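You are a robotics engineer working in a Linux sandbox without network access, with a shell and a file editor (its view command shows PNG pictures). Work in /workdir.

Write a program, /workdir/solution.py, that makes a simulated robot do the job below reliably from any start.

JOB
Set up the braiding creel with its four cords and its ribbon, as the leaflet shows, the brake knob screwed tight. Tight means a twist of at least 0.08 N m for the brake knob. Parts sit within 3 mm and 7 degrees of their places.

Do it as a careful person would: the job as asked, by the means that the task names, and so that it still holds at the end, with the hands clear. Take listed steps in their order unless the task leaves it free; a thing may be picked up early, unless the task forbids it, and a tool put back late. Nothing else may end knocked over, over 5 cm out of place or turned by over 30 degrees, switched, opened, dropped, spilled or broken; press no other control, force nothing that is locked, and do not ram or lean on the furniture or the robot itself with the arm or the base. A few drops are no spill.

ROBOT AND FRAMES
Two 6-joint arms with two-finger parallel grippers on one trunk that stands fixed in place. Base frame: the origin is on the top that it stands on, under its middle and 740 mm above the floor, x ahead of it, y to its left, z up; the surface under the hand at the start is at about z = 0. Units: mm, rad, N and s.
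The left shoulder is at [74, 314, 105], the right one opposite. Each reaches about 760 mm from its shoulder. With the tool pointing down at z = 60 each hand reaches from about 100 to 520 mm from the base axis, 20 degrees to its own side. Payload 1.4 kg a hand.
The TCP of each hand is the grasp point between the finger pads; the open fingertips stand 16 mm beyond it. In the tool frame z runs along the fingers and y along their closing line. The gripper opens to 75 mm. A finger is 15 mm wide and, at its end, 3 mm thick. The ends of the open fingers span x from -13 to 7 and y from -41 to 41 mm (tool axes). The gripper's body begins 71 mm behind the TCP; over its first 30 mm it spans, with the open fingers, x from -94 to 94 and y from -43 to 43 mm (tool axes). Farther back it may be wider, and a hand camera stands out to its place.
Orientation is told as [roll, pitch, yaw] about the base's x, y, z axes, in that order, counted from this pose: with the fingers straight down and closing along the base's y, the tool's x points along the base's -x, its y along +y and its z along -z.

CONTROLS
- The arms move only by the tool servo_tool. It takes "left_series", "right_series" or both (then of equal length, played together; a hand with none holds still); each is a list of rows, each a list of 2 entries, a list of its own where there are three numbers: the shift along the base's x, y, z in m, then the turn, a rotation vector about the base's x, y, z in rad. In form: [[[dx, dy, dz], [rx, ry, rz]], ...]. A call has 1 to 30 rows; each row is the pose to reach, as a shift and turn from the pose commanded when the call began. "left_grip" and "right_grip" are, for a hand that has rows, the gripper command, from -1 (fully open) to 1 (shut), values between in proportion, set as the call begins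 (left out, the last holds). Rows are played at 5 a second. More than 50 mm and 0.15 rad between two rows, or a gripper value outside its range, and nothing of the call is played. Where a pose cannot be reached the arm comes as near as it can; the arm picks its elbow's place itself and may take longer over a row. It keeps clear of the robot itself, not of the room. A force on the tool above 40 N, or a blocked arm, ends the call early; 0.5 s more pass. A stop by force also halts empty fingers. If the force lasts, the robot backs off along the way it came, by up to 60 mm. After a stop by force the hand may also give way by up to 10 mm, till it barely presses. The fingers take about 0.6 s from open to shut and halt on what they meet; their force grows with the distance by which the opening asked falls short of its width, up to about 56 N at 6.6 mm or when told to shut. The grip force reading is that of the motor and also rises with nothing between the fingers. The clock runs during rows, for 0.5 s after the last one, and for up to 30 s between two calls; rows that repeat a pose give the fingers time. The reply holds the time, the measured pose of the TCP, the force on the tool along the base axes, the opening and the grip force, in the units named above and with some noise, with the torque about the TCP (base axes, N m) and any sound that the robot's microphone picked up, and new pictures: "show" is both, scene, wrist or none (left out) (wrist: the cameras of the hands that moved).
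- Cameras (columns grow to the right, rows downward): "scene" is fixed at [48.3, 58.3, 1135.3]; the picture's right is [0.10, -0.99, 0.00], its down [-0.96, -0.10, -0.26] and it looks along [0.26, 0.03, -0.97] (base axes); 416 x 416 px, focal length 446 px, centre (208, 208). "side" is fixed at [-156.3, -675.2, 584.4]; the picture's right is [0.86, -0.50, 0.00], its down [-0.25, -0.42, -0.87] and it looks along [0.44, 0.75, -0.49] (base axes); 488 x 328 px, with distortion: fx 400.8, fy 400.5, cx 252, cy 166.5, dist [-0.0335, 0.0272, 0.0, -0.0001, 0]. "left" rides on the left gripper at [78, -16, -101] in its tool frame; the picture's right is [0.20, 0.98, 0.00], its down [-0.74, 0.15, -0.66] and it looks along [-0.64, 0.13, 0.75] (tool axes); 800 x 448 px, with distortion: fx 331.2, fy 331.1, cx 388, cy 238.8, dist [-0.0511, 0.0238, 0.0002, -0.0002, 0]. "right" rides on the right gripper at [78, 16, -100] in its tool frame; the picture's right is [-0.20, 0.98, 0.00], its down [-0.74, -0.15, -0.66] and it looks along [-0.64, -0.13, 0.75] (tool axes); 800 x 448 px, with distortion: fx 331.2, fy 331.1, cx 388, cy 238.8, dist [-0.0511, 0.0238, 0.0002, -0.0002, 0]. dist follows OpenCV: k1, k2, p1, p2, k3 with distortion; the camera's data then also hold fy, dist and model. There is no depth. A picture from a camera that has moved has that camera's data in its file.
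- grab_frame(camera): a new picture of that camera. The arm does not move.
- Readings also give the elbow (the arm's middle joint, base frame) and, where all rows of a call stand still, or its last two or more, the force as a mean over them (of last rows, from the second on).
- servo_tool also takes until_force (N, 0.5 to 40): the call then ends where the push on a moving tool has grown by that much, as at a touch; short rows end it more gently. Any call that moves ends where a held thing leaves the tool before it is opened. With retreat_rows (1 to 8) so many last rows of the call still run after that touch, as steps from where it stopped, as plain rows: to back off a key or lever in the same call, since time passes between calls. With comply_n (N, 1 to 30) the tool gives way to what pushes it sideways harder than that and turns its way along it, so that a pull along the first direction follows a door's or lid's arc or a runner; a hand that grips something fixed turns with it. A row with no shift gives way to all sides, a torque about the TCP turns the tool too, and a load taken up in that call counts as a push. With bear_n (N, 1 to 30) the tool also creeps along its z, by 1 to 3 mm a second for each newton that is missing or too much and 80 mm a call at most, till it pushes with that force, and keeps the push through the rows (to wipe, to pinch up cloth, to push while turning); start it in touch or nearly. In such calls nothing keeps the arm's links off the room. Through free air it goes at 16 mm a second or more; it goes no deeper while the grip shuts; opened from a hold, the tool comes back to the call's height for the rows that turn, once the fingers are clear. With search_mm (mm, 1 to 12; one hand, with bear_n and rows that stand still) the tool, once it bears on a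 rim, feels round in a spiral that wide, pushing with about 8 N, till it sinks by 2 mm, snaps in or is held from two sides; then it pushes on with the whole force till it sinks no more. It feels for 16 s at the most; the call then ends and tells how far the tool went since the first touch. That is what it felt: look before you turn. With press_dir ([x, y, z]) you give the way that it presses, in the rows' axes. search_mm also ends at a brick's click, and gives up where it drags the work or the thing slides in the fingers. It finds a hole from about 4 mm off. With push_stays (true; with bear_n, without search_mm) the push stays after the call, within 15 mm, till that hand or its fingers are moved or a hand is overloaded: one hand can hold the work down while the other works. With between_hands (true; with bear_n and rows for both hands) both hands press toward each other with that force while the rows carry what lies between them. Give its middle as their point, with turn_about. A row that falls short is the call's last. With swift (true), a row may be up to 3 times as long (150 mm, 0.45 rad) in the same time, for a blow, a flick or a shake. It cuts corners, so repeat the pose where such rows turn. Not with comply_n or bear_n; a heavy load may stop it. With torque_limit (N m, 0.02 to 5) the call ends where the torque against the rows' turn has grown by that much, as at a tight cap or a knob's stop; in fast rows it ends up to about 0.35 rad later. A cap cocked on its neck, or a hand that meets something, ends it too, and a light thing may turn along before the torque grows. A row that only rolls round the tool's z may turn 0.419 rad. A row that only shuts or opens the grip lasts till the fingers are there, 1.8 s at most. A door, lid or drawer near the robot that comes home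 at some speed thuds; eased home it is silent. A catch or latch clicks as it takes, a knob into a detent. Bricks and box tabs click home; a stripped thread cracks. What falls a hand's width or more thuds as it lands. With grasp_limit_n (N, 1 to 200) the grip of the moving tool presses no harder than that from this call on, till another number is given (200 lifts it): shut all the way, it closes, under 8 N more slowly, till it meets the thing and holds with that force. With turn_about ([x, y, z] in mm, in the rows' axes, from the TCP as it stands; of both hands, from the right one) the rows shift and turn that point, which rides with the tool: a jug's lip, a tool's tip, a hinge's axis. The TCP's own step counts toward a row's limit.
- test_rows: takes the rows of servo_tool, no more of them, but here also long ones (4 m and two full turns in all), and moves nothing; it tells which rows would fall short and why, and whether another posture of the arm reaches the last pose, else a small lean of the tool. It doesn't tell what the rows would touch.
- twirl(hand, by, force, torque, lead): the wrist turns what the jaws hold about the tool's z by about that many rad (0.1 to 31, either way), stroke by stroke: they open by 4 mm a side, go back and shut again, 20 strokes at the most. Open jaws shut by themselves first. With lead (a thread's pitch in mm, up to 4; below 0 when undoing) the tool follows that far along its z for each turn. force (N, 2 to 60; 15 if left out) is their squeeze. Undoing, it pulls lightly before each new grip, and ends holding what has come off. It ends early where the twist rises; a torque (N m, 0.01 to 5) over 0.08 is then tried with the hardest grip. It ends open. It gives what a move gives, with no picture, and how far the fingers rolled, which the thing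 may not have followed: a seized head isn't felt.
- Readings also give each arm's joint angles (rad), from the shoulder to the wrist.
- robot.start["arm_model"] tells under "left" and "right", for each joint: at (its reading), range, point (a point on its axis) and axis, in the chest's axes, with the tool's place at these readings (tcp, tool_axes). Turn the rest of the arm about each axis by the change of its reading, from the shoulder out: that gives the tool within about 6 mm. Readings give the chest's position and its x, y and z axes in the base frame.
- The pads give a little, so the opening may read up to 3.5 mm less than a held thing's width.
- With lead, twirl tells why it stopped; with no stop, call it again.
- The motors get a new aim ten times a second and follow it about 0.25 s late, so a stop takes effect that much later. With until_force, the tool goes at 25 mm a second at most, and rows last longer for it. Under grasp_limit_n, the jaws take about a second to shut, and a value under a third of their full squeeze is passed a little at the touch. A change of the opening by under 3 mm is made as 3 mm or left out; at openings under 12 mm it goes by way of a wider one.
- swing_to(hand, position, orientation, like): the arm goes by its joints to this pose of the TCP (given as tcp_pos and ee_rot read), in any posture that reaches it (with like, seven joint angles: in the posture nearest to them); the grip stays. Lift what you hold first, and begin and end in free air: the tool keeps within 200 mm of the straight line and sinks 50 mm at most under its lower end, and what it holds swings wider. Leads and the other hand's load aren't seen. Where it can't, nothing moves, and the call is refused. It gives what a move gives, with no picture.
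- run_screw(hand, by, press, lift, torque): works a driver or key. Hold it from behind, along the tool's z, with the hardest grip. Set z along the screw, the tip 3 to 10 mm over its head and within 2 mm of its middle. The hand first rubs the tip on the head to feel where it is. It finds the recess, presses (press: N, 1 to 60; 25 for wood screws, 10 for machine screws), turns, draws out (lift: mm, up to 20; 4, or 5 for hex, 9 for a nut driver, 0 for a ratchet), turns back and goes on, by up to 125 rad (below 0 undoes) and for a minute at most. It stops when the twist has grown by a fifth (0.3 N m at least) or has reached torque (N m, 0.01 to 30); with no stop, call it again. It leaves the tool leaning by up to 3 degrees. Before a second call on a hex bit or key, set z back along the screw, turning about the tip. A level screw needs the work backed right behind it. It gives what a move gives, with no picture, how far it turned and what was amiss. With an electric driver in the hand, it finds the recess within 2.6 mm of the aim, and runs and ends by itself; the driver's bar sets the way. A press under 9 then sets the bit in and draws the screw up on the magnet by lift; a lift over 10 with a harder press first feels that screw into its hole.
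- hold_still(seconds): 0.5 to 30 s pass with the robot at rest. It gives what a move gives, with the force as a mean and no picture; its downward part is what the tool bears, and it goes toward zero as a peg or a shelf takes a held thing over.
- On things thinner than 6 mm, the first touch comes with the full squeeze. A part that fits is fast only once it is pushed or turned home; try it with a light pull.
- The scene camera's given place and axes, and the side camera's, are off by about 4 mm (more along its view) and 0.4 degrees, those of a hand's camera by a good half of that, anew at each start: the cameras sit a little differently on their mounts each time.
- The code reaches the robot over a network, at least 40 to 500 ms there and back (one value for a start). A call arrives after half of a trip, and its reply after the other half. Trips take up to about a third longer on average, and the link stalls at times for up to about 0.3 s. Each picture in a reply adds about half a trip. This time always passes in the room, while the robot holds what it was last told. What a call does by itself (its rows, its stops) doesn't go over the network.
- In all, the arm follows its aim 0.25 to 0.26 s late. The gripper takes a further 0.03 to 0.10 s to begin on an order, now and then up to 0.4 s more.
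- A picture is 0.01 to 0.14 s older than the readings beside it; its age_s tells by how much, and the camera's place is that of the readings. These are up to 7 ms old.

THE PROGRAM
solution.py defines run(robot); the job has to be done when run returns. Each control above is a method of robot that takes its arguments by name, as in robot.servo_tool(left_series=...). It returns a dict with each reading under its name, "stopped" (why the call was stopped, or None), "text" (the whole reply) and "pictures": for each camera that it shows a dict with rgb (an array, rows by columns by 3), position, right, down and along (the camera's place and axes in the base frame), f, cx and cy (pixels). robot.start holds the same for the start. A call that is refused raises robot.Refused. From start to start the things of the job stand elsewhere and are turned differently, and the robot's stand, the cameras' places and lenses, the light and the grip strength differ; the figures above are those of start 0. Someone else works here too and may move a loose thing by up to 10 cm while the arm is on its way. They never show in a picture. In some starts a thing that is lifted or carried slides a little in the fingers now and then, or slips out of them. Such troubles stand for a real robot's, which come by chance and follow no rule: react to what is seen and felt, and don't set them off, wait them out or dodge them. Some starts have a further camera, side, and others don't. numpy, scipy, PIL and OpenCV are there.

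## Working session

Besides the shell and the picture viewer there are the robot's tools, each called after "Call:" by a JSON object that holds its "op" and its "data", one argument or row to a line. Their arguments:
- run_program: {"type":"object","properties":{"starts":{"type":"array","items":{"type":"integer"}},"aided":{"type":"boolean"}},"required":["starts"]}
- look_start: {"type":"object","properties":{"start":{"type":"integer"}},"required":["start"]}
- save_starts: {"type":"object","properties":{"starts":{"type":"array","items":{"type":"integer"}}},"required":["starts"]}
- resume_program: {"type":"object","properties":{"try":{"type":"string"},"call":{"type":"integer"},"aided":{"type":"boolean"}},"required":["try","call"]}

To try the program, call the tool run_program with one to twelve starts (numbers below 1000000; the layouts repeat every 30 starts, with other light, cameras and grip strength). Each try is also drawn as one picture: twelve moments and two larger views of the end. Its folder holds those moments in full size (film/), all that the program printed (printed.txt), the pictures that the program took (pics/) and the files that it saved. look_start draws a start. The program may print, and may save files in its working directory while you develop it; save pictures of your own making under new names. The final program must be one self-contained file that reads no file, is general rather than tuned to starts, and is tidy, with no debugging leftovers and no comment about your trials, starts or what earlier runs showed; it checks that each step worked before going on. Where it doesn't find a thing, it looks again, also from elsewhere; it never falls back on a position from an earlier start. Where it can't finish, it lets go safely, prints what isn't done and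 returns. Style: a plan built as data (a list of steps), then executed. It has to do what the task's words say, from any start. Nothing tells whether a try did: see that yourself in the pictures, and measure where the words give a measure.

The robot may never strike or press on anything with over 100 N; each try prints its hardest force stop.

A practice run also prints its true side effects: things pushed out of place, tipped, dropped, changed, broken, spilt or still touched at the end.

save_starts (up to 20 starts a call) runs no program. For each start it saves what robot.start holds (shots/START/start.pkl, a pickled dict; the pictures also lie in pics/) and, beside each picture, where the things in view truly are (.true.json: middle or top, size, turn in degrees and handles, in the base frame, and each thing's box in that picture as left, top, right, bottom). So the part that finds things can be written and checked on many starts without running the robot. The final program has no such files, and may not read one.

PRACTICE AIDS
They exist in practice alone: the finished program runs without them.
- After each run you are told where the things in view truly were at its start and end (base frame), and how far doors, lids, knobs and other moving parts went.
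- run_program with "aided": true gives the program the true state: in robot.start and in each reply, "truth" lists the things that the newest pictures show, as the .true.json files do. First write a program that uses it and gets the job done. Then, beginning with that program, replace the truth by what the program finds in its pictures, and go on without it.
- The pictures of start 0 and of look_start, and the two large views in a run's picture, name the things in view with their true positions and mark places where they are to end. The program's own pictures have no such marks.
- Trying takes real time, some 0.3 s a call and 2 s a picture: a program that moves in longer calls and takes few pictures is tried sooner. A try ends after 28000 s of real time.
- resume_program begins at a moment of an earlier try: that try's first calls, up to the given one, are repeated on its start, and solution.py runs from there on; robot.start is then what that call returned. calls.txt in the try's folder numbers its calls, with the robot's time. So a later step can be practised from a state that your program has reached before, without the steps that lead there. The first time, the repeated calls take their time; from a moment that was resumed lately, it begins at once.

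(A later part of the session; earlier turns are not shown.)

```bash
cd /workdir && cat src/a_head.py src/f_arm.py src/g_bench.py
```

```text
"""Sets up the braiding creel as its leaflet shows.

The arms' readings are a few degrees off, so every fine move is guided by the hand's camera:
edge models of the creel, of the parts and of the fingers are fitted to its pictures.
Lengths are in mm, angles in rad, poses are 4 x 4 matrices in the creel's frame:
its origin is on the table under the middle of the base, x runs along the base, z up.
"""
from collections import Counter
from contextlib import suppress
from copy import copy
from dataclasses import dataclass, replace
from functools import cache
from itertools import accumulate, product

import cv2
import numpy as np
from scipy import ndimage
from scipy.spatial import ConvexHull
from scipy.spatial.transform import Rotation

X, Y, Z = np.eye(3)
TOOL_DOWN = np.diag([-1.0, 1.0, -1.0])


class Trouble(Exception):
    """A step did not work out."""


class Stop(Trouble):
    """The robot ended a move early."""


# ---------------------------------------------------------------- poses

def unit(v):
    return v / np.maximum(np.linalg.norm(v, axis=-1, keepdims=True), 1e-9)


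def cross(a, b):
    return a[..., [1, 2, 0]] * b[..., [2, 0, 1]] - a[..., [2, 0, 1]] * b[..., [1, 2, 0]]


def turn(rotvec):
    return cv2.Rodrigues(np.asarray(rotvec, float))[0]


def turn_of(R):
    return Rotation.from_matrix(R).as_rotvec()


def turn_onto(a, b):
    """The shortest turn that takes the direction a to b."""
    return turn(unit(cross(a, b)) * np.arccos(np.clip(a @ b, -1, 1)))


def pose(p=(0, 0, 0), R=np.eye(3)):
    T = np.eye(4)
    T[:3, :3], T[:3, 3] = R, p
    return T


def inverse(T):
    return pose(-T[:3, 3] @ T[:3, :3], T[:3, :3].T)


def apply(T, points):
    return np.asarray(points) @ T[:3, :3].T + T[:3, 3]


def nudged(T, twist):
    """T shifted by twist[:3] and turned about its own origin by twist[3:]."""
    return pose(T[:3, 3] + twist[:3], turn(twist[3:]) @ T[:3, :3])


def gap(T, T0):
    """The twist that nudges T0 to T."""
    return np.r_[T[:3, 3] - T0[:3, 3], turn_of(T[:3, :3] @ T0[:3, :3].T)]


def raised(T, height):
    return pose(height * Z) @ T


def stride(T, T0):
    """The size of a move in mm, a turn counting as its arc at 200 mm."""
    return np.linalg.norm(gap(T, T0) * np.repeat([1, 200], 3))


def leaning(heading, tilt):
    """A tool that points down, its fingers leant by tilt toward the heading."""
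    return turn(heading * Z) @ turn(-tilt * Y) @ TOOL_DOWN


# ---------------------------------------------------------------- arms

JOINTS = [0, 1, 3, 4, 5, 6]     # the six of the seven listed joints that move
OFFSET, FLEX, PLAY, STAND, TIP, STRAY = (slice(i, i + 6) for i in range(0, 36, 6))
STRAY_SIZE = np.repeat([0.7, 0.002], 3)
FIRST_SPREAD = np.diag(np.r_[[0.045] * 6, [0.015] * 6, [0.0015] * 6, 18, 12, 6, [0.015] * 3,
                             [2] * 3, [0.005] * 3, STRAY_SIZE] ** 2)
FRICTION = np.array([[4, 3, 12, 9, 11, 13], [0, 11, 0, 14, 8, 0]]) / 1000       # plain, and for each unit of lever
DROOP = np.array([[0, 3, -3, 0, 0, 0], [0, -5, 0, -16, -21, -25]]) / 1000


def shifted(lever):
    """Maps a twist about one point to the same twist about a point that far from it."""
    M = np.eye(6)
    M[:3, 3:] = cross(np.eye(3), lever).T
    return M


class Linkage:
    """An arm's geometry, with a Kalman filter over the ways in which its readings are off."""

    def __init__(self, start, side, stand):
        """stand is the pose of the robot's base frame."""
        model, chest = start["arm_model"][side], stand @ pose(start["chest position"])
        self.zero, self.range = np.array(model["at"])[JOINTS], np.array(model["range"])[JOINTS]
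        self.axes = unit(np.array(model["axis"])[JOINTS]) @ chest[:3, :3].T
        self.pivots = apply(chest, model["point"])[JOINTS]
        self.flange = chest @ pose(model["tcp"], Rotation.from_matrix(np.transpose(model["tool_axes"])).as_matrix())
        self.stand = stand
        self.screws = np.zeros((6, 4, 4))
        self.screws[:, :3, :3] = cross(np.eye(3), self.axes[:, None])
        self.screws[:, :3, 3] = cross(self.pivots, self.axes)
        self.errors = np.zeros(36)
        self.errors[PLAY] = -0.001
        self.spread = FIRST_SPREAD.copy()

    def chain(self, q):
        """The nominal tool pose at these joint angles, its Jacobian and the joints' places."""
        a = (q - self.zero)[:, None, None]
        frames = np.array(list(accumulate(
            np.eye(4) + np.sin(a) * self.screws + (1 - np.cos(a)) * self.screws @ self.screws, np.matmul)))
        T = frames[-1] @ self.flange
        axes = (frames[:, :3, :3] @ self.axes[..., None])[..., 0]
        pivots = (frames[:, :3, :3] @ self.pivots[..., None])[..., 0] + frames[:, :3, 3]
        return T, np.hstack([cross(axes, T[:3, 3] - pivots), axes]).T, pivots

    def angles(self, T, q):
        """The joint angles near q for a nominal tool pose, or None."""
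        scale = np.repeat([1, 200], 3)
        for _ in range(25):
            now, jacobian, _ = self.chain(q)
            miss, jacobian = gap(T, now) * scale, jacobian * scale[:, None]
            if np.abs(miss).max() < 0.01:
                return q
            step = np.linalg.solve(jacobian.T @ jacobian + 4 * np.eye(6), jacobian.T @ miss)
            q = q + step * min(1, 0.5 / np.abs(step).max())
        return None

    def heading(self, p):
        """The direction from the shoulder to a point."""
        return np.arctan2(p[1] - self.pivots[0, 1], p[0] - self.pivots[0, 0])

    def levers(self, q):
        return -self.chain(q)[1][2] / 300

    def bias(self, q, lean):
        """How far the links lie from the motors' readings, having last moved the way of lean."""
        return self.errors[OFFSET] + self.errors[FLEX] * self.levers(q) + self.errors[PLAY] * lean

    def ends(self):
        """The errors of the shoulder's place and of the tool's on the wrist."""
        shoulder = pose(self.pivots[1])
        return nudged(shoulder, self.errors[STAND]) @ inverse(shoulder), nudged(np.eye(4), self.errors[TIP])

    def tool_at(self, q):
        """The true tool pose at these true joint angles."""
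        stand, tip = self.ends()
        return nudged(stand @ self.chain(q)[0] @ tip, self.errors[STRAY])

    def solve(self, T, q=None, margin=0.04):
        """The true joint angles for a true tool pose, or None where it is out of reach."""
        stand, tip = self.ends()
        if q is None:
            swing = self.heading(T[:3, 3]) - self.heading(self.pivots[3])
            roll = (np.arctan2(-T[0, 1], T[1, 1]) - self.heading(T[:3, 3]) + np.pi) % (2 * np.pi) - np.pi
            q = np.array([self.zero[0] + swing * self.axes[0, 2], 0.4, 1.3, 1.1, np.pi / 2, roll])
        q = self.angles(inverse(stand) @ nudged(T, -self.errors[STRAY]) @ inverse(tip), q)
        return q if q is not None and self.leeway(q) > margin else None

    def posture(self, heading, shoulder, elbow, roll):
        """Joint angles with the wrist bent far down; the heading counts outward from straight ahead."""
        q = np.array([-heading, shoulder, elbow, 1.47, np.pi / 2, roll])
        return q + self.bias(q, 0) * (0, 0, 0, 1, 0, 0)

    def leeway(self, q):
        """How far the nearest joint is from its limit."""
        read = q - self.bias(q, 0)
        return min((read - self.range[:, 0]).min(), (self.range[:, 1] - read).min())

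    def sensitivity(self, q, lean, point):
        """How the errors shift and turn a point that rides with the tool."""
        T, jacobian, _ = self.chain(q)
        return shifted(point - T[:3, 3]) @ np.hstack([
            jacobian, jacobian * self.levers(q), jacobian * lean, shifted(T[:3, 3] - self.pivots[1]),
            np.kron(np.eye(2), T[:3, :3]), np.eye(6)])

    def travelled(self, distance):
        """The error that the model leaves unexplained changes along the way."""
        keep = np.ones(36)
        keep[STRAY] = np.exp(-distance / 150)
        self.errors *= keep
        self.spread *= np.outer(keep, keep)
        self.spread[STRAY, STRAY] += np.diag((1 - keep[STRAY] ** 2) * STRAY_SIZE ** 2)

    def learn(self, H, expected, twist, left):
        """Takes in that a pose of covariance expected was found off by twist, with covariance left."""
        gain = self.spread @ H.T @ np.linalg.inv(expected)
        self.errors += gain @ twist
        self.spread -= gain @ (expected - left) @ gain.T


class Arm(Linkage):
    """Moves an arm along true joint angles, leading each joint by what its friction holds back."""

    def __init__(self, robot, side, stand):
        super().__init__(robot.start, side, stand)
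        self.robot, self.side = robot, side
        self.lean = np.zeros(6)
        self.trim = np.zeros((2, 6))
        self.held, self.grasp, self.stopped = None, np.eye(4), True
        self.take(robot.start)
        self.aim = self.read
        self.mount = self.find_mount(View(robot.start["pictures"][side]))

    def find_mount(self, view):
        """The camera's pose on the hand, from where the fingers show in its picture."""
        view.T, fingers = MOUNTS[self.side], Body(finger_edges(self.width), np.eye(4))
        fit([(view, fingers)], {view: firmness(2.5, 0.004)}, blurs=(8, 5, 3, 2, 1))
        return view.T

    def take(self, reply):
        self.reply, self.width = reply, reply[self.side + "_width"]
        R = Rotation.from_euler("xyz", reply[self.side + "_ee_rot"]).as_matrix() @ TOOL_DOWN
        rough = np.array(reply[self.side + "_joint angles"])[JOINTS]
        self.read = self.angles(self.stand @ pose(reply[self.side + "_tcp_pos"], R), rough)
        return reply

    @property
    def q(self):
        return self.read + self.bias(self.read + self.bias(self.read, self.lean), self.lean)

    @property
    def tool(self):
        return self.tool_at(self.q)

    def told(self, aim):
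        """The tool pose that the robot is told for these aims of its motors."""
        return inverse(self.stand) @ self.chain(aim)[0]

    def settle_aim(self):
        """Tells the robot its present pose outright, since rows count from what it was last told."""
        aim = self.read + self.lag(self.q, np.zeros(6))
        T = self.told(aim)
        rpy = Rotation.from_matrix(T[:3, :3] @ TOOL_DOWN).as_euler("xyz")
        self.take(self.robot.swing_to(hand=self.side, position=T[:3, 3].tolist(), orientation=rpy.tolist(),
                                      like=list(self.reply[self.side + "_joint angles"])))
        self.aim, self.stopped = aim, False

    def send(self, aims, width=None, **options):
        """Plays the motors' aims as rows."""
        steps = [self.aim]
        for aim in aims:
            size = np.linalg.norm(gap(self.told(aim), self.told(steps[-1])).reshape(2, 3), axis=1)
            steps += list(np.linspace(steps[-1], aim, int(max(size / (45, 0.13))) + 2)[1:])
        poses = [self.told(aim) for aim in steps]
        if width is not None:
            options[self.side + "_grip"] = 1 - width / 37.5
        for first in range(0, len(poses) - 1, 30):
            twists = [gap(T, poses[first]) for T in poses[first + 1:first + 31]]
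            options[self.side + "_series"] = [[(t[:3] / 1000).tolist(), t[3:].tolist()] for t in twists]
            reply = self.take(self.robot.servo_tool(**options))
            if reason := reply["stopped"] or ("out of reach" in reply["text"] and "it fell short"):
                self.aim, self.stopped = self.read, True
                raise Stop(f"the {self.side} arm was stopped: {reason}")
        self.aim = steps[-1]

    def lag(self, q, push):
        """How far each motor's aim has to lead it when pushed that way (-1, 0 or 1)."""
        levers = self.levers(q)
        return (DROOP[0] + DROOP[1] * levers + push * (FRICTION[0] + FRICTION[1] * np.abs(levers))
                + (self.trim[0] * (1 - push) + self.trim[1] * (1 + push)) / 2)

    def follow(self, path, free=True, **options):
        """Goes through these joint angles; in free air it also learns the joints' lag."""
        before, aims = self.tool, []
        last, run = self.q, np.zeros(6)
        for q in path:
            step = np.where(np.abs(q - last) > 0.001, q - last, 0)
            run, last = np.where(run * step < 0, 0, run) + step, last + step
            self.lean = np.where(run, np.sign(run), self.lean)
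            aims.append(q - self.bias(q, self.lean) + self.lag(q, np.sign(run)))
        self.send(aims + aims[-1:], **options)
        surprise = self.aim - self.read - self.lag(last, np.sign(run))
        for j in np.flatnonzero(free * np.abs(run) > 0.002):
            self.trim[int(run[j] > 0), j] += 0.4 * np.clip(surprise[j], -0.008, 0.008)
        self.travelled(stride(self.tool, before))

    def reachable(self, poses):
        """Joint angles for these tool poses in turn, as far as they are in reach."""
        path = [self.q]
        for T in poses:
            if (q := self.solve(T, path[-1], margin=0.02)) is None:
                break
            path.append(q)
        return path[1:]

    def line(self, goal, step):
        """Tool poses along the straight way to the goal."""
        start = self.tool
        shares = np.linspace(0, 1, int(stride(goal, start) / step) + 2)[1:]
        return [nudged(start, share * gap(goal, start)) for share in shares]

    def trace(self, poses, least=1.0, **options):
        """Takes the tool through these poses, of which at least that share has to be in reach."""
        path = self.reachable(poses)
        if len(path) < least * len(poses):
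            raise Trouble(f"the {self.side} arm cannot reach there")
        self.follow(path, **options)

    def go(self, goal, step=30, **options):
        self.trace(self.line(goal, step), **options)

    def grip(self, width, **options):
        """Opens or shuts the fingers, the arm at rest."""
        self.send([self.aim] * 5, width=width, **options)

    def picture(self):
        """A new view of the hand's camera, posed as the filter expects it."""
        self.send([self.aim], show="wrist")
        view = View(self.reply["pictures"][self.side])
        view.T = self.tool @ self.mount
        view.riders = [(hand_shape(round(self.width)), inverse(self.mount))]
        return view
# ---------------------------------------------------------------- what is where

BLUE_SPOTS = np.array(list(product(range(-145, 150, 20), range(-490, 370, 20), [BOARD_TOP])))
CLOSE = (6, 4, 2.5, 1.5, 1, 0.7)


class Bench:
    """The fixtures, the leaflet and the parts as last seen."""

    def __init__(self, picture, seats):
        """Finds the robot's own stand from a fixed camera's picture of the board."""
        self.fixtures, self.seats, self.parts, self.blues, self.setbacks = fixtures(), seats, [], {}, Counter()
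        self.leaflet = Body(leaflet_shape(), pose((BOARD[0][1] + 15, np.mean(BOARD[1]), 0)))
        view = View(picture)
        given, options = view.T, []
        for seed in range(4):
            view.T = pose((-350, -130, 0)) @ given
            spread = np.linalg.inv(firmness((70, 70, 1), (0.001, 0.001, 0.1)))
            T = match_board(view, spread, seed) @ inverse(given)
            stand = pose(T[:3, 3] * (1, 1, 0), turn(turn_of(T[:3, :3]) * Z))
            self.scene = stand @ given
            options.append((self.overview(picture).support(self.fixtures, self.fixtures)[0], stand, self.scene))
        _, self.stand, self.scene = max(options, key=lambda option: option[0])

    @property
    def bodies(self):
        return [*self.fixtures, self.leaflet, *self.parts]

    def loose(self, kind=None):
        return [part for part in self.parts if not part.seat and kind in (None, part.kind)]

    def empty(self, seats):
        return [seat for seat in seats if all(part.seat is not seat for part in self.parts)]

    def missing(self, kind):
        return kind.count - sum(part.kind is kind for part in self.parts)

    def balance(self, view, camera):
        """Counts the view's tints from the board's blue."""
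        spots = BLUE_SPOTS[view.sees(BLUE_SPOTS, self.bodies)]
        if view.placed and len(spots) > 150:
            self.blues[camera] = np.median(sample(view.tints, view.project(spots)), axis=0)
        view.tints -= self.blues.get(camera, 0)

    def overview(self, picture):
        """The fixed camera's view, fitted to the board and the base."""
        view = View(picture)
        view.T, view.placed = self.scene, True
        fit([(view, b) for b in self.fixtures], {view: firmness((6, 6, 5), 0.007)}, self.bodies, (4, 3, 2, 1, 0.7))
        self.scene = view.T
        self.balance(view, "scene")
        return view

    def look(self, arm):
        """Takes a picture with the hand's camera and learns from it where the hand truly is."""
        view = arm.picture()
        start, H = view.T, arm.sensitivity(arm.q, arm.lean, view.p)
        marks, options = self.fixtures + [p for p in self.parts if p.seat and p.kind is SPINDLE], []
        if arm.held:
            arm.held.T = arm.tool @ arm.grasp
        for seed, more in enumerate((0, 0, 0.002, 0.02, 0.02, 0.2, 0.2)):
            view.T, spread = start, arm.spread + more * FIRST_SPREAD
            expected = H @ spread @ H.T + np.linalg.inv(firmness(0.25, 0.0008))
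            doubt = view.focal[0] * np.sqrt(np.diag(expected) @ np.repeat([200.0 ** -2, 1], 3) / 3)
            guesses = [(view, match_board(view, expected, seed))] if doubt > 8 else []
            blurs = np.geomspace(np.clip(1.5 * doubt, 2, 6) + 2 * (seed > 0), 0.7, 6)
            left = fit([(view, b) for b in marks], {view: np.linalg.inv(expected)}, self.bodies, blurs, guesses)[view]
            borne, count = view.support(marks, self.bodies)
            options.append((borne - 0.5 * count - 60 * (doubt > 8) - 30 * (more > 0), view.T, spread, expected, left))
            if borne > 0.72 * count or count < 120:
                break
        merit, view.T, spread, expected, left = max(options, key=lambda option: option[0])
        if merit > 0:
            arm.spread, view.placed = spread, True
            arm.learn(H, expected, gap(view.T, start), left)
        else:
            view.T = start
        self.balance(view, arm.side)
        if arm.held:
            arm.held.T = view.T @ inverse(arm.mount) @ arm.grasp
        return view

    def locate(self, part, view, firm, blurs=CLOSE, guesses=()):
        """Fits a part to the view; returns the share of its edges that are borne out."""
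        fit([(view, part)], {part: firm}, self.bodies, blurs, guesses)
        return view.share(part, self.bodies)

    def relocate(self, part, view, expected, ways):
        """Fits a part in several ways, each a handicap, a firmness and blurs; keeps the best and returns its share."""
        guess, options = part.T, []
        for handicap, firm, blurs in ways:
            part.T = expected
            options.append((self.locate(part, view, firm, blurs, [(part, guess)]) - handicap, part.T))
        share, part.T = max(options, key=lambda option: option[0])
        return share

    def find_leaflet(self, views):
        options = []
        for y in np.arange(-200, 60, 25):
            leaflet = Body(self.leaflet.shape, pose((BOARD[0][1] + 28, y, 0)))
            fit([(view, leaflet) for view in views], {leaflet: firmness((15, 15, 0.5), (0.002, 0.002, 0.04))},
                self.fixtures, (12, 8, 5, 3, 1.5))
            options.append((sum(view.support([leaflet], self.fixtures)[0] for view in views), leaflet))
        self.leaflet = max(options, key=lambda option: option[0])[1]

    def follow_base(self, views):
        """Finds the base anew in case it was pushed; its seats and the fitted parts go with it."""
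        (board, base), firm = self.fixtures, firmness((15, 15, 0.05), (0.0005, 0.0005, 0.08))
        for shift in sorted(product(range(-90, 91, 30), range(-90, 91, 30), [0]), key=np.linalg.norm):
            twin = Body(base.shape, pose(shift) @ base.T)
            fit([(view, twin) for view in views], {twin: firm}, [board], (14, 10, 6, 4, 2.5, 1.5, 1, 0.7))
            borne, count = sum(view.support([twin], [board]) for view in views)
            if borne > 0.55 * count:
                twist = gap(twin.T, base.T) * (1, 1, 0, 0, 0, 1)
                move = nudged(base.T, twist) @ inverse(base.T)
                for thing in [base, *self.seats, *self.parts] if stride(twin.T, base.T) > 1.2 else []:
                    thing.T = move @ thing.T
                return

    def room(self, points, but=None):
        """How far the points are from what is fast and from what could be knocked over."""
        fast = self.fixtures + [p for p in self.parts if p.seat and p is not but]
        loose = [p for p in self.loose() if p is not but] + [self.leaflet]
        return min(clearance(points, fast), points[:, 2].min()), clearance(points, loose)
```

```bash
cd /workdir && cat src/h_plan.py
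```

```text
# ---------------------------------------------------------------- choosing grasps and ways

HOVER = 35.0        # the hand looks at a part from this far above its grasp
CRUISE = 150.0      # an empty hand travels at least this high
TILTS = np.radians([0, 8, 16, 24, 32, 42, 52, 60, 68, 78, 88, 98, 110, 122, 134, 143])
STRETCHED = 0.5     # at this angle the elbow is all but straight
INWARD = 1.4        # swung in by more than this, an arm may meet the trunk
LEANT_BACK = -0.85  # and so may one whose shoulder leans back farther than this
SPARES = (16, 7)    # the fingers open that much wider than a part, or where room is short, that much
PEDESTAL = Shape().drum(48, 0, 170)
SPOTS = [(x, y) for y in (-160, -205, -115, 175, 235, 115) for x in (-65, -5, -125, 55)]


class Seat:
    """Where a part belongs: its foot first meets the mating piece at the height entry and ends at home."""

    def __init__(self, kind, at, entry, home):
        self.kind, self.entry, self.home, self.T = kind, entry, home, pose((*at, home))

    def holds(self, part):
        """Whether the part sits here; the knob counts anywhere along its thread."""
        off, play = part.p - self.T[:3, 3], self.entry - self.home if self.kind is KNOB else 3
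        return part.kind is self.kind and np.hypot(*off[:2]) < 4 and -3 < off[2] < play and part.axis[2] > 0.993


@dataclass
class Carry:
    """One arm takes a part and sets it at a pose; grasp is the part's pose in the tool frame."""
    arm: Arm
    part: Part
    grasp: np.ndarray
    width: float
    source: np.ndarray
    goal: np.ndarray
    cost: float
    manner: tuple
    seat: Seat = None

    @property
    def opening(self):
        return self.width + SPARES[0]


def spins(kind, T):
    """The poses that look the same as T; in the first the part's y lies level."""
    if kind is COMB:
        return [T, T @ pose(R=turn(np.pi * Z))]
    if abs(T[2, 2]) > 0.999:
        return [T @ pose(R=turn(a * Z)) for a in np.radians(np.arange(0, 360, 15))]
    angles = np.arange(0, 360, 15) if abs(T[2, 2]) > 0.8 else (0, 180, 20, -20, 160, 200)
    both = [T, flipped(kind, T)] if kind.reversible and abs(T[2, 2]) < 0.5 else [T]
    return [T @ pose(R=turn((np.arctan2(T[2, 1], T[2, 0]) + a) * Z)) for T in both for a in np.radians(angles)]


def way_up(tool):
    """The direction nearest to up in which the open fingers pass a part between them."""
    return unit(Z - tool[2, 1] * tool[:3, 1])


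def way_level(tool):
    """The level direction between the fingers."""
    return cross(way_up(tool), tool[:3, 1])


def approach(bench, part, tool, width, rise):
    """The opening with which the hand comes down to this pose, the points that it passes and their room."""
    for spare in SPARES:
        points = apply(tool, hand_points(width + spare))
        points = np.vstack([points + h * way_up(tool) for h in (0, 0.4 * rise, rise)])
        fast, loose = bench.room(points, part)
        if not -4 < min(fast - 0.5, loose - 2) < 0:
            break
    return width + spare, points, fast, loose


class Planner:
    """Weighs the ways of carrying one part while all else stays where it is."""

    def __init__(self, bench, arms, part):
        self.bench, self.arms, self.part, self.known = bench, arms, part, {}

    def awkwardness(self, arm, tool, width, rise):
        """What speaks against this tool pose, reached from rise above it: infinite where it can't be."""
        if tool[2, 2] > -0.15 or abs(tool[2, 1]) > 0.55:
            return np.inf
        opening, points, fast, loose = approach(self.bench, self.part, tool, width, rise)
        own = clearance(points, [Body(PEDESTAL, pose(arm.pivots[0] * (1, 1, 0)))])
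        if fast < 0.5 or loose < 2 or own < 5 or (q := arm.solve(tool)) is None:
            return np.inf
        if q[0] > INWARD or (top := arm.solve(pose(rise * way_up(tool)) @ tool, q)) is None:
            return np.inf
        leeway = min(arm.leeway(q), arm.leeway(top), min(q[2], top[2]) - STRETCHED, INWARD - q[0])
        tips = self.bench.room(points[np.abs(points - tool[:3, 3]).max(axis=1) > 40], self.part)[0]
        gaze = (tool @ arm.mount)[2, 2]
        short = np.maximum([(4 - fast) / 4, (14 - min(loose, tips)) / 5, (25 - own) / 15, (0.2 - leeway) / 0.1,
                            (gaze + 0.35) / 0.17], 0)
        bends = np.array([np.arccos(-tool[2, 2]), q[4] - np.pi / 2, 0.45 * q[5], 2 * tool[2, 1]])
        return short @ short + bends @ bends + 3 * (opening < width + SPARES[0])

    def best_spin(self, arm, grasp, width, T, rise):
        """The least awkward of the poses that look the same as T, and its cost."""
        key = (arm, T.tobytes(), grasp.tobytes(), rise)
            heading, best = arm.heading(T[:3, 3]), (np.inf, None)

            def roll(spun):
                closing = spun[:3, :3] @ grasp[1, :3]
                return np.arccos(np.clip(closing[:2] @ (-np.sin(heading), np.cos(heading)), -1, 1))

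            if np.linalg.norm(T[:3, 3] - arm.pivots[1]) < 660:
                for spun in sorted(spins(self.part.kind, T), key=roll):
                    if roll(spun) > 2.3 or 0.2 * roll(spun) ** 2 > best[0]:
                        break
                    best = min(best, (self.awkwardness(arm, spun @ inverse(grasp), width, rise), spun),
                               key=lambda option: option[0])
            self.known[key] = best

    def grasp(self, pinch, tilt, T):
        """The part's pose in a hand that leans by tilt from its axis, the tips clear of what it rests on at T.

        None where the fingers would meet the part elsewhere.
        """
        key = (pinch, tilt, *T[2, 2:].round(2))
            x, z, width = pinch
            grasp = pose(PINCH) @ inverse(pose((x, 0, z), leaning(0, tilt)))
            tool = min((spun @ inverse(grasp) for spun in spins(self.part.kind, T)), key=lambda tool: tool[2, 2])
            for spare, back in product(SPARES, np.arange(0, 4.6, 0.5)):
                tips = apply(tool, hand_points(width + spare)[:12] - back * Z)
                if self.bench.room(tips, self.part)[0] > 1.7:
                    break
            grasp = pose(back * Z) @ grasp
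            free = hand_shape(width).distance(apply(grasp, self.part.shape.creases[:, :3])).min() > -0.6
            self.known[key] = grasp if free else None

    def carry(self, source, goal, seat=None, limit=np.inf):
        """The best way to take the part from source to goal in one grasp, or None."""
        best, kind, order = None, self.part.kind, 1 if source is self.part.T and not seat else -1
        ends = [(source, HOVER), (goal, max(seat.entry - seat.home + 14, HOVER) if seat else HOVER)]
        slants = np.arccos(np.clip([source[2, 2], goal[2, 2]], -1, 1))
        tilts = TILTS[TILTS < (np.pi if not seat else 0.3 if kind is KNOB else 0.6)]
        tip = 0.3 * (kind is KNOB and slants[0] > slants[1] + 1)     # being turned over, it is let go still tipped
        if seat and self.crowded(goal, 4):
            return None
        for tilt, (rank, pinch), sign, arm in product(sorted(tilts, key=lambda tilt: abs(tilt - slants.mean())),
                                                      enumerate(kind.pinches), (1, -1), self.arms):
            manner, poses, leans = (arm, kind, pinch, sign * tilt), [None, None], np.array([tilt, tilt - tip])
            costs = np.r_[(leans - slants) ** 2, 0.5 * (sign < 0) + 0.5 * rank]
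            if costs.max() > 1.7 or (sign < 0 and (seat or tilt == 0)):
                continue
            costs[2] += 0.7 * max(self.bench.setbacks[manner] - 1, 0) + 1.5 * bool(seat and kind is KNOB and tilt > 0.2)
            grasps = [self.grasp(pinch, sign * lean, source) for lean in leans if costs.sum() < limit]
            if not grasps or any(grasp is None for grasp in grasps):
                continue
            for end in (0, 1)[::order]:
                if costs.sum() < limit:
                    costs[end], poses[end] = self.best_spin(arm, grasps[end], pinch[2], *ends[end])
            if costs.sum() < limit:
                limit, release = costs.sum(), raised(poses[1] @ inverse(grasps[1]) @ grasps[0], 7 * tip)
                best = Carry(arm, self.part, grasps[0], pinch[2], poses[0], release, limit, manner, seat)
        return best

    def crowded(self, T, need):
        """Whether the part, at T, would be nearer than that to something loose."""
        return self.bench.room(apply(T, self.part.shape.creases[::4, :3]), self.part)[1] < need

    def rests(self, upright=True):
        """Poses in which the part could be put down flat on the board, the upright ones first."""
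        kind, poses = self.part.kind, [pose((*spot, BOARD_TOP)) for spot in SPOTS]
        if not upright:
            poses += [lying(kind, spot, a) for spot in np.array(SPOTS) for a in np.radians(np.arange(0, 360, 30))]
        around = np.vstack([kind.shape.creases[::6, :3] + 4 * way for way in (X, Y, Z, -X, -Y, -Z)])
        return [T for T in poses if (ground(apply(T, around)[:, :2]) == BOARD_TOP).all() and not self.crowded(T, 28)]

    def relay(self, goals, seat, limit):
        """The first of the best two carries that take the part to one of the goals, or None."""
        best = None
        for tried, T in enumerate(self.rests(upright=bool(seat))):
            if best and limit < 3 + 0.08 * tried:
                break
            first = self.carry(self.part.T, T, None, limit - 1.5)
            for goal in goals if first else []:
                spent = first.cost + 1.5 + np.linalg.norm([self.part.p, goal[:3, 3]] - T[:3, 3], axis=1).sum() / 400
                if second := self.carry(T, goal, seat, limit - spent):
                    limit = spent + second.cost
                    best = replace(first, cost=limit)
        return best

    def aside(self, wanted):
        """The best carry that puts the part down well away from the wanted places, or None."""
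        best = None
        for T in self.rests(upright=self.part.axis[2] > 0.9):
            if np.linalg.norm(T[:3, 3] - wanted, axis=1).min() > 150:
                best = self.carry(self.part.T, T, None, best.cost - 0.3 if best else 12) or best
        return best


def plan_next(bench, arms, seats):
    """The next carry toward filling one of these seats, which take parts of one kind and are listed by preference."""
    planners = [Planner(bench, arms, part) for part in bench.loose(seats[0].kind)]
    best, limit = None, 14
    standing = [planner for planner in planners if planner.part.axis[2] > 0.993 or planner.part.kind is COMB]
    for (rank, seat), planner in product(enumerate(seats), standing):
        if carry := planner.carry(planner.part.T, seat.T, seat, limit - 2 * rank):
            best, limit = carry, carry.cost + 2 * rank
    for planner in planners if limit > 4 else []:
        if carry := planner.relay([seats[0].T], seats[0], min(limit - 1, 25) if best else 25):
            best, limit = carry, carry.cost + 1
    for planner in planners:
        if limit > 10 and planner.part.axis[2] < 0.9:       # it may be better turned before it is stood up
            if carry := planner.relay(planner.rests(), None, limit - 4 if best else 35):
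                best, limit = carry, carry.cost + 4
    if best:
        return best
    wanted = np.array([seats[0].T[:3, 3]] + [planner.part.middle for planner in planners])
    for part in sorted(bench.loose(), key=lambda part: part.distance(wanted).min()):
        if part.kind not in (COMB, seats[0].kind) and part.distance(wanted).min() < 110:
            if carry := Planner(bench, arms, part).aside(wanted):
                return carry
    raise Trouble(f"no way to bring a {seats[0].kind.name} to its place")


def plan_way(bench, arm, goal, width):
    """Joint angles from here to the goal's, the shoulder lifting the hand as far as need be."""
    points = hand_points(width)
    if arm.held:
        points = np.vstack([points, apply(arm.grasp, arm.held.shape.creases[::6, :3])])

    def room(q):
        fast, loose = bench.room(apply(arm.tool_at(q), points), arm.held)
        return min(fast + 4, loose)

    def lifted(q, height):
        lift = max(height - arm.tool_at(q)[2, 3], 0) / abs(300 * arm.levers(q)[1])
        return q - np.eye(6)[1] * min(lift, max(q[1] - LEANT_BACK, 0))

    ends, best = [arm.q, goal], (-np.inf, None)
    spare = [min(room(q), 22) for q in ends]
    lowest = min(arm.tool_at(q)[2, 3] for q in ends) if arm.held else CRUISE
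    for extra in range(0, 200, 25):
        tops = [lifted(q, lowest + extra) for q in ends]
        path, least = [], np.inf
        for a, b, need in ((ends[0], tops[0], spare[0] - 1), (*tops, 20), (tops[1], goal, spare[1] - 1)):
            count = int(np.ceil(max(stride(arm.tool_at(a), arm.tool_at(b)) / 25, np.abs(a - b).max() / 0.1)))
            leg = list(np.linspace(a, b, count + 1)[1:])
            least = min([least] + [room(q) - need for q in leg])
            path += leg
        if least >= 0:
            return path
        best = max(best, (least - 0.01 * extra, path), key=lambda option: option[0])
    if best[0] < -12:
        raise Trouble(f"the {arm.side} arm has no clear way")
    return best[1]


def plan_vantages(bench, arms, view, target, count):
    """Postures, clear above all parts, from which a hand's camera sees the target well and from different sides."""
    spots, options = target + np.array(list(product((-35, 0, 35), (-35, 0, 35), (0, 30)))), []
    reaches = ((-0.8, 2.1), (-0.4, 1.87), (-0.05, 1.65), (0.25, 1.4), (0.5, 1.07), (0.7, 0.75))
    for arm, turned_by, reach, roll in product(arms, np.linspace(-0.6, 0.6, 7), reaches, np.linspace(-1.2, 1.2, 7)):
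        q = arm.posture(np.clip(-arm.axes[0, 2] * arm.heading(target) + turned_by, -1.2, 1.5), *reach, roll)
        view.T = arm.tool_at(q) @ arm.mount
        view.riders = [(hand_shape(round(arm.width)), inverse(arm.mount))]
        points = apply(arm.tool_at(q), hand_points(round(arm.width)))
        if np.linalg.norm(view.p - target) < 480 and points[:, 2].min() > 115 and min(bench.room(points)) > 25:
            seen = view.sees(spots, bench.bodies) & view.inside(view.project(spots), 25)
            options.append((seen.mean() ** 2 / np.linalg.norm(view.p - target), unit(view.p - target), arm, q))
    chosen = []
    while options and len(chosen) < count:
        chosen.append(max(options, key=lambda o: o[0] * min([0.45] + [np.linalg.norm(o[1] - c[1]) for c in chosen])))
    return [option[2:] for option in chosen]
```

```bash
cd /workdir && cat src/i_work.py
```

```text
# ---------------------------------------------------------------- handling parts

PARKED = (1.2, -0.4, 1.8, 0)
OUTLOOKS = {
    "left": [(0, -0.8, 2.05, 0), (0.4, -0.8, 2.05, -1), (0, -0.4, 1.8, 0.5), (-0.5, -0.1, 1.55, 0),
             (0.2, -0.1, 1.55, -0.7), (0.15, 0.2, 1.3, 0)],
    "right": [(-0.4, -0.4, 1.8, 0), (-0.5, -0.8, 2.05, 0.6), (-0.8, -0.8, 2.05, 0), (-0.8, -0.1, 1.55, 0),
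              (-0.4, 0.2, 1.3, 0), (0, -0.3, 1.7, 0)]}
SQUEEZE, TWIST_SQUEEZE = 28, 22
THREAD_START, PITCH, STROKE, TIGHT = 110, 1.25, 1.7, 0.14
FEELERS = [(0, 0), (0, 0), (2.4, 0), (-2.4, 0), (0, 2), (0, -2), (0, 0), (3, 2), (-3, -2), (3, -2), (-3, 2),
           (5, 0), (-5, 0)]       # offsets between the fingers and along their closing line
DIP = [(-4, 0.12, 10), (-4, 0.12, 0), (3.5, 0.12, 0), (3, 0, -9)]      # the comb's shift, tilt and height at its slot
NOOKS = np.array([(x, y, 20.0) for y in (40, 270, -190, -420) for x in (125, -110)])


class Worker:
    def __init__(self, robot, seats):
        self.robot, self.bench = robot, Bench(robot.start["pictures"]["scene"], seats)
        self.arms = [Arm(robot, side, self.bench.stand) for side in ("left", "right")]
        self.carry, self.first_grasp, self.last_view, self.tried = None, None, None, set()

    # ---- getting about

    def swing(self, arm, q, width=None):
        for other in self.arms:
            if other is not arm and other.tool[2, 3] < 400 and abs(other.q[0] + PARKED[0]) > 0.1:
                self.park(other)
        arm.follow(plan_way(self.bench, arm, q, round(max(width or 0, arm.width))) or [q], width=width)

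    def park(self, arm):
        q = arm.posture(*PARKED)
        if np.abs(q - arm.q).max() > 0.1:
            arm.follow(plan_way(self.bench, arm, q, round(arm.width)))

    def travel(self, arm, T, width=None):
        q = arm.solve(T, margin=0.02)
        if q is None:
            raise Trouble(f"the {arm.side} arm cannot reach there")
        self.swing(arm, q, width)

    def close_in(self, arm, goal, tolerance):
        """Corrects the tool's place until it is that near to the goal."""
        for _ in range(3):
            if np.linalg.norm(gap(arm.tool, goal)[:3] * (1, 1, 0.6)) > tolerance:
                arm.go(goal)

    def rise(self, arm, height):
        if path := arm.reachable(arm.line(pose(height * way_up(arm.tool)) @ arm.tool, 8)):
            arm.follow(path, free=False)

    def settle(self):
        """After a stop the rows of both arms count from wherever these came to rest."""
        for arm in self.arms if any(arm.stopped for arm in self.arms) else []:
            with suppress(self.robot.Refused):
                arm.settle_aim()

    def wake(self):
        """Lifts both hands clear of the parts before anything is known about these."""
        for arm in self.arms:
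            with suppress(Trouble):
                arm.follow([arm.q - 0.15 * np.eye(6)[1]], free=False)
        self.free_hands()

    # ---- finding the parts

    def peer(self, target, count):
        """Close views of a place."""
        views = []
        for arm, q in plan_vantages(self.bench, self.arms, self.last_view, target, count):
            self.swing(arm, q)
            views.append(self.bench.look(arm))
        return views

    def outlook(self):
        """Views of the whole table."""
        views = []
        for arm in self.arms:
            for posture in OUTLOOKS[arm.side]:
                self.swing(arm, arm.posture(*posture), 75)
                views.append(self.bench.look(arm))
            self.park(arm)
        self.last_view = copy(views[-1])
        views.append(self.bench.overview(self.robot.grab_frame(camera="scene")["pictures"]["scene"]))
        return [view for view in views if view.placed]

    def strays(self, views):
        """The parts that were fitted but that these views do not show in their places."""
        marks = {part: sum(view.support([part], self.bench.bodies) for view in views)
                 for part in self.bench.parts if part.seat}
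        return [part for part, (borne, count) in marks.items() if borne < 0.35 * count - 5]

    def gather(self, views, area):
        """Looks in these views for the parts still missing; a doubtful or fallen one is looked at from near."""
        bench, search = self.bench, Search(views, self.bench.bodies)
        for first_pass, kind in product((True, False), KINDS):
            likely = [seat.T for seat in bench.empty(bench.seats) if seat.kind is kind and seat in self.tried]
            likely += [COMB_STORE] * (kind is COMB)
            doubts = 0
            for lead in search.leads(kind, bench.missing(kind) + 7, area, likely) if bench.missing(kind) else []:
                credit = search.credit(lead)
                plain = credit > 0.56 and lead.flat and lead.axis[2] > 0.99
                if not bench.missing(kind) or credit < 0.28 or doubts > 3 or (first_pass and not plain):
                    continue
                if not plain:
                    near = Search(self.peer(lead.middle, 3), bench.bodies)
                    around = lead.middle[:2, None] + (-50, 50)
                    leads = near.leads(kind, 5, around, [lead.T] * lead.flat) if near.views else []
                    if not leads or near.credit(leads[0]) < 0.45:
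                        doubts += 1
                        continue
                    lead = leads[0]
                bench.parts.append(lead)
                search.explain(lead)

    def survey(self):
        """Finds all parts that are not in their places, if need be by going over the table bit by bit."""
        bench, views = self.bench, self.outlook()
        bench.parts = [part for part in bench.parts if part.seat]
        bench.follow_base(views)
        strays = self.strays(views)
        bench.parts = [part for part in bench.parts if part not in strays]
        bench.find_leaflet(views[1::2])
        self.gather(views, TABLE)
        for nook in NOOKS:
            if any(map(bench.missing, KINDS)):
                self.gather(self.peer(nook, 3) + views[-1:], nook[:2, None] + (-125, 125))

    def inspect(self):
        """A last look at the whole creel."""
        if self.strays(self.peer(np.array([0, 0, 70.0]), 3)):
            raise Trouble("a part has left its place")

    # ---- taking and putting down

    def take(self, carry):
        """Shuts the fingers on the part."""
        arm, part, bench = carry.arm, carry.part, self.bench
        part.T, self.carry = carry.source, carry
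        firm = firmness((5, 5, 1), (0.003, 0.003, 0.05)) if part.flat else firmness(2.5, 0.06)
        ways = [(0, firm + firmness(1.2, 1), CLOSE[3:]), (0.08, firm, CLOSE[3:]), (0.1, firm, CLOSE)]

        def grasping(height=0.0):
            tool = part.T @ inverse(carry.grasp)
            return pose(height * way_up(tool)) @ tool

        def sight():
            view, guess = bench.look(arm), part.T
            if bench.relocate(part, view, guess, ways) < 0.4 or apart(part.kind, part.T, guess) > 9:
                raise Trouble(f"the {part.kind.name} is not where it was")

        self.travel(arm, grasping(HOVER), approach(bench, part, grasping(), carry.width, HOVER)[0])
        sight()
        self.close_in(arm, grasping(HOVER), 2.5)
        arm.go(grasping(4), step=8)
        sight()
        arm.go(grasping())
        self.close_in(arm, grasping(), 1.2)
        arm.grip(0, grasp_limit_n=SQUEEZE)
        if all(abs(arm.width - width + 1) > 4 for _, _, width in part.kind.pinches):
            raise Trouble(f"the fingers did not close on the {part.kind.name}")
        arm.held, carry.width = part, arm.width + 1
        arm.grasp = self.first_grasp = inverse(arm.tool) @ part.T
        self.regard(arm)
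        self.first_grasp = arm.grasp

    def check_hold(self, arm):
        if abs(arm.width - self.carry.width + 1) > 4:
            raise Trouble(f"the {self.carry.part.kind.name} has left the fingers")

    def regard(self, arm):
        """Looks at how the part lies in the fingers, in which it may slide."""
        view, part = self.bench.look(arm), arm.held
        self.check_hold(arm)
        guess, tool, stood = part.T, view.T @ inverse(arm.mount), self.carry.source[2, 2] > 0.999
        firm = firmness((0.6, 0.6, 3), 0.004) if stood else firmness(2, 0.04)
        ways = [(0, firm, CLOSE[3:]), (0.03, firm, CLOSE), (0.12, firmness(4, 0.12), CLOSE)]
        if self.bench.relocate(part, view, tool @ self.first_grasp, ways) < 0.3:
            part.T = guess
        if stood:       # its distance from the camera is vague, but it can only have slid downward
            level, ray = way_level(tool), unit(part.middle - view.p)
            off = level @ (apply(tool, PINCH) - apply(part.T @ inverse(self.first_grasp), PINCH))
            part.T = pose(ray * np.clip(off * (ray @ level) / ((ray @ level) ** 2 + 0.06), -4, 4)) @ part.T
        arm.grasp = inverse(tool) @ part.T

    @staticmethod
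    def holding(arm, T, foot):
        """The tool pose that holds the part over T with its foot at that height."""
        return raised(T, foot - T[2, 3]) @ inverse(arm.grasp)

    @staticmethod
    def foot(arm):
        return (arm.tool @ arm.grasp)[2, 3]

    def let_go(self, arm):
        part = arm.held
        arm.grip(self.carry.opening)
        arm.held = None
        self.rise(arm, HOVER)
        return part, self.bench.look(arm)

    def set_down(self, arm, T):
        self.rise(arm, 24)
        self.travel(arm, self.holding(arm, T, T[2, 3] + 20))
        self.regard(arm)
        arm.go(self.holding(arm, T, T[2, 3] - 2), step=4, free=False)
        arm.held.T, arm.held.flat = T, True
        part, view = self.let_go(arm)
        part.T = resting_poses(part)[0]
        if self.bench.locate(part, view, RESTING) < 0.42:
            raise Trouble(f"the {part.kind.name} did not stay where it was put")

    # ---- fitting parts into their places

    def dip(self, arm, T, seat):
        """Dips one end of the comb into its slot, draws it against the slot's end and lowers the other."""
        end = -1 if arm.grasp[2, 0] > 0 else 1
        for shift, tilt, height in DIP:
            tilted = T @ pose(end * shift * X, turn(end * tilt * Y))
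            arm.go(self.holding(arm, tilted, seat.entry + height), step=3, free=False)

    def enter(self, arm, T, seat, depth):
        """Lowers the part that far into its seat; where it lands on the rim, it is lifted and tried a little aside."""
        self.tried.add(seat)
        self.rise(arm, 24)
        self.travel(arm, self.holding(arm, T, seat.entry + 14))
        self.regard(arm)
        arm.go(self.holding(arm, T, seat.entry + 9), step=4)
        for feeler in FEELERS:
            aimed = pose(feeler[0] * way_level(arm.tool) + feeler[1] * cross(Z, way_level(arm.tool))) @ T
            arm.go(self.holding(arm, aimed, seat.entry + 6), step=4)
            self.regard(arm)
            if seat.kind is COMB:
                self.dip(arm, aimed, seat)
            else:
                for height in (4, 2):
                    arm.go(self.holding(arm, aimed, seat.entry + height), step=4)
                arm.go(self.holding(arm, aimed, seat.entry - depth - 3), step=3, free=False)
            held = arm.tool @ arm.grasp
            if held[2, 3] < seat.entry - depth:
                arm.grasp = inverse(arm.tool) @ pose((*T[:2, 3], held[2, 3]), held[:3, :3])
                return
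            self.rise(arm, 10)
        raise Trouble(f"the {seat.kind.name} does not go in")

    def confirm(self, part, view, seat):
        """Checks by the picture that the part has come to rest in its seat."""
        for views in (lambda: [view], lambda: self.peer(seat.T[:3, 3], 2)):
            part.T, seen = self.carry.goal, views()
            fit([(v, part) for v in seen], {part: firmness((1, 1, 3), 0.01)}, self.bench.bodies, CLOSE)
            if max(v.share(part, self.bench.bodies) for v in seen) > 0.42 and seat.holds(part):
                part.T, part.seat = self.carry.goal, seat
                return
        raise Trouble(f"the {part.kind.name} does not sit in its place")

    def press_home(self, arm, T, seat):
        """Pushes a spindle down until it sinks no more: let go any higher, it would rebound out of its hole."""
        for depth in (5, 8):
            before = self.foot(arm)
            arm.go(self.holding(arm, T, seat.home - depth), step=3, free=False)
            if self.foot(arm) > before - 0.7:
                break
        if self.foot(arm) > seat.home + 2.8:
            raise Trouble(f"the {seat.kind.name} binds in its hole")

    def insert(self, arm, T, seat):
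        self.enter(arm, T, seat, 6)
        for foot in np.linspace(seat.entry - 9, seat.home - 1.5, int(np.ceil((seat.entry - seat.home) / 14)) + 1)[1:]:
            arm.go(self.holding(arm, T, foot), step=4, free=False)
            if self.foot(arm) > foot + 7:       # it binds in the fingers, and slides home by itself once let go
                arm.go(arm.tool, free=False)
                break
        if seat.kind is SPINDLE:
            self.press_home(arm, T, seat)
        arm.held.T = T
        self.confirm(*self.let_go(arm), seat)

    def sweep(self, arm, T, end, pitch=0.0, **options):
        """Turns the tool toward that angle about the knob, which stands at T; returns where it then stands."""
        start = gap(arm.tool, T @ inverse(arm.grasp))[5]
        angles = np.linspace(start, end, int(abs(end - start) / 0.125) + 2)[1:]
        poses = [T @ pose(pitch * (a - start) / (2 * np.pi) * Z, turn(a * Z)) @ inverse(arm.grasp) for a in angles]
        arm.trace(poses, least=0.3, free=False, **options)
        return raised(T, pitch * (gap(arm.tool, T @ inverse(arm.grasp))[5] - start) / (2 * np.pi))

    def screw(self, arm, T, seat):
        """Turns the knob down its stud until it stops; it is tight when a fresh grip meets that stop at once."""
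        knob, started = arm.held, seat.holds(arm.held)
        if not started:
            self.enter(arm, T, seat, seat.entry - THREAD_START - 1.6)
        knob.T, arm.held = knob.T if started else raised(T, THREAD_START - seat.home), None
        try:
            for stroke in range(18):
                knob.T = self.sweep(arm, knob.T, -STROKE, PITCH * (knob.p[2] > seat.home), torque_limit=TIGHT)
                arm.grip(self.carry.opening)
                if stroke % 3 == 0:
                    self.bench.look(arm)
                self.sweep(arm, knob.T, STROKE)
                arm.grip(0, grasp_limit_n=TWIST_SQUEEZE)
                self.check_hold(arm)
            raise Trouble("the knob does not get tight")
        except Stop as stop:
            if "torque" not in str(stop):
                raise
        arm.grip(self.carry.opening)
        self.rise(arm, HOVER)
        self.settle()
        self.confirm(knob, self.bench.look(arm), seat)
        if stroke or not started:
            knob.seat = None

    def fill(self, seats):
        """Fills all these seats, by way of other places where one grasp will not do."""
        for _ in range(4 * len(seats) + 1):
            for seat, part in product(seats, self.bench.loose()):
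                if seat.holds(part) and part.kind is not KNOB:
                    part.seat = seat
            if not self.bench.empty(seats):
                return
            if not self.bench.loose(seats[0].kind):
                raise Trouble(f"no {seats[0].kind.name} is to be seen")
            carry = plan_next(self.bench, self.arms, self.bench.empty(seats))
            self.bench.setbacks[carry.manner] += 1
            self.take(carry)
            if not carry.seat:
                self.set_down(carry.arm, carry.goal)
            elif carry.part.kind is KNOB:
                self.screw(carry.arm, carry.goal, carry.seat)
            else:
                self.insert(carry.arm, carry.goal, carry.seat)
            self.bench.setbacks[carry.manner] -= 1
        raise Trouble("the parts do not get to their places")

    # ---- after trouble

    def put_back(self, arm):
        if arm.held:
            arm.grip(0)
            self.check_hold(arm)
            self.set_down(arm, self.carry.source)

    def back_off(self, arm):
        arm.held = None
        if self.carry and arm is self.carry.arm and arm.tool[2, 3] < CRUISE:
            arm.grip(max(self.carry.opening, arm.width))
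            self.rise(arm, 50)

    def free_hands(self):
        """Puts back what is still held, opens the fingers and goes clear."""
        for step, arm in product((self.put_back, self.back_off, self.park), self.arms):
            self.settle()
            with suppress(Trouble, self.robot.Refused):
                step(arm)


# ---------------------------------------------------------------- the job

ATTEMPTS = 12
PLAN = [
    ("the ribbon bobbin on the post", [Seat(RIBBON, POST, 113, 73)]),
    ("the brake disc on the post", [Seat(DISC, POST, 113, 91)]),
    ("the brake knob screwed tight", [Seat(KNOB, POST, 113, 102.3)]),
    ("the four spindles in their holes", [Seat(SPINDLE, at, PLATE_TOP, 17) for at in HOLES]),
    ("the four cord bobbins on the spindles", [Seat(BOBBIN, at, 101, 43) for at in HOLES]),
    ("the comb in its slot", [Seat(COMB, SLOT, RAIL_TOP, 33)]),
]


def run(robot):
    worker = Worker(robot, [seat for _, seats in PLAN for seat in seats])
    worker.wake()
    for _ in range(ATTEMPTS):
        try:
            worker.survey()
            if worker.bench.loose() or any(map(worker.bench.missing, KINDS)):
                for _, seats in PLAN:
                    worker.fill(seats)
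                worker.inspect()
            break
        except (Trouble, robot.Refused) as trouble:
            print(f"Looking again: {trouble}")
        finally:
            worker.free_hands()
    left = [name for name, seats in PLAN if worker.bench.empty(seats)]
    print("Not done: " + "; ".join(left) if left else "The creel is set up.")
```

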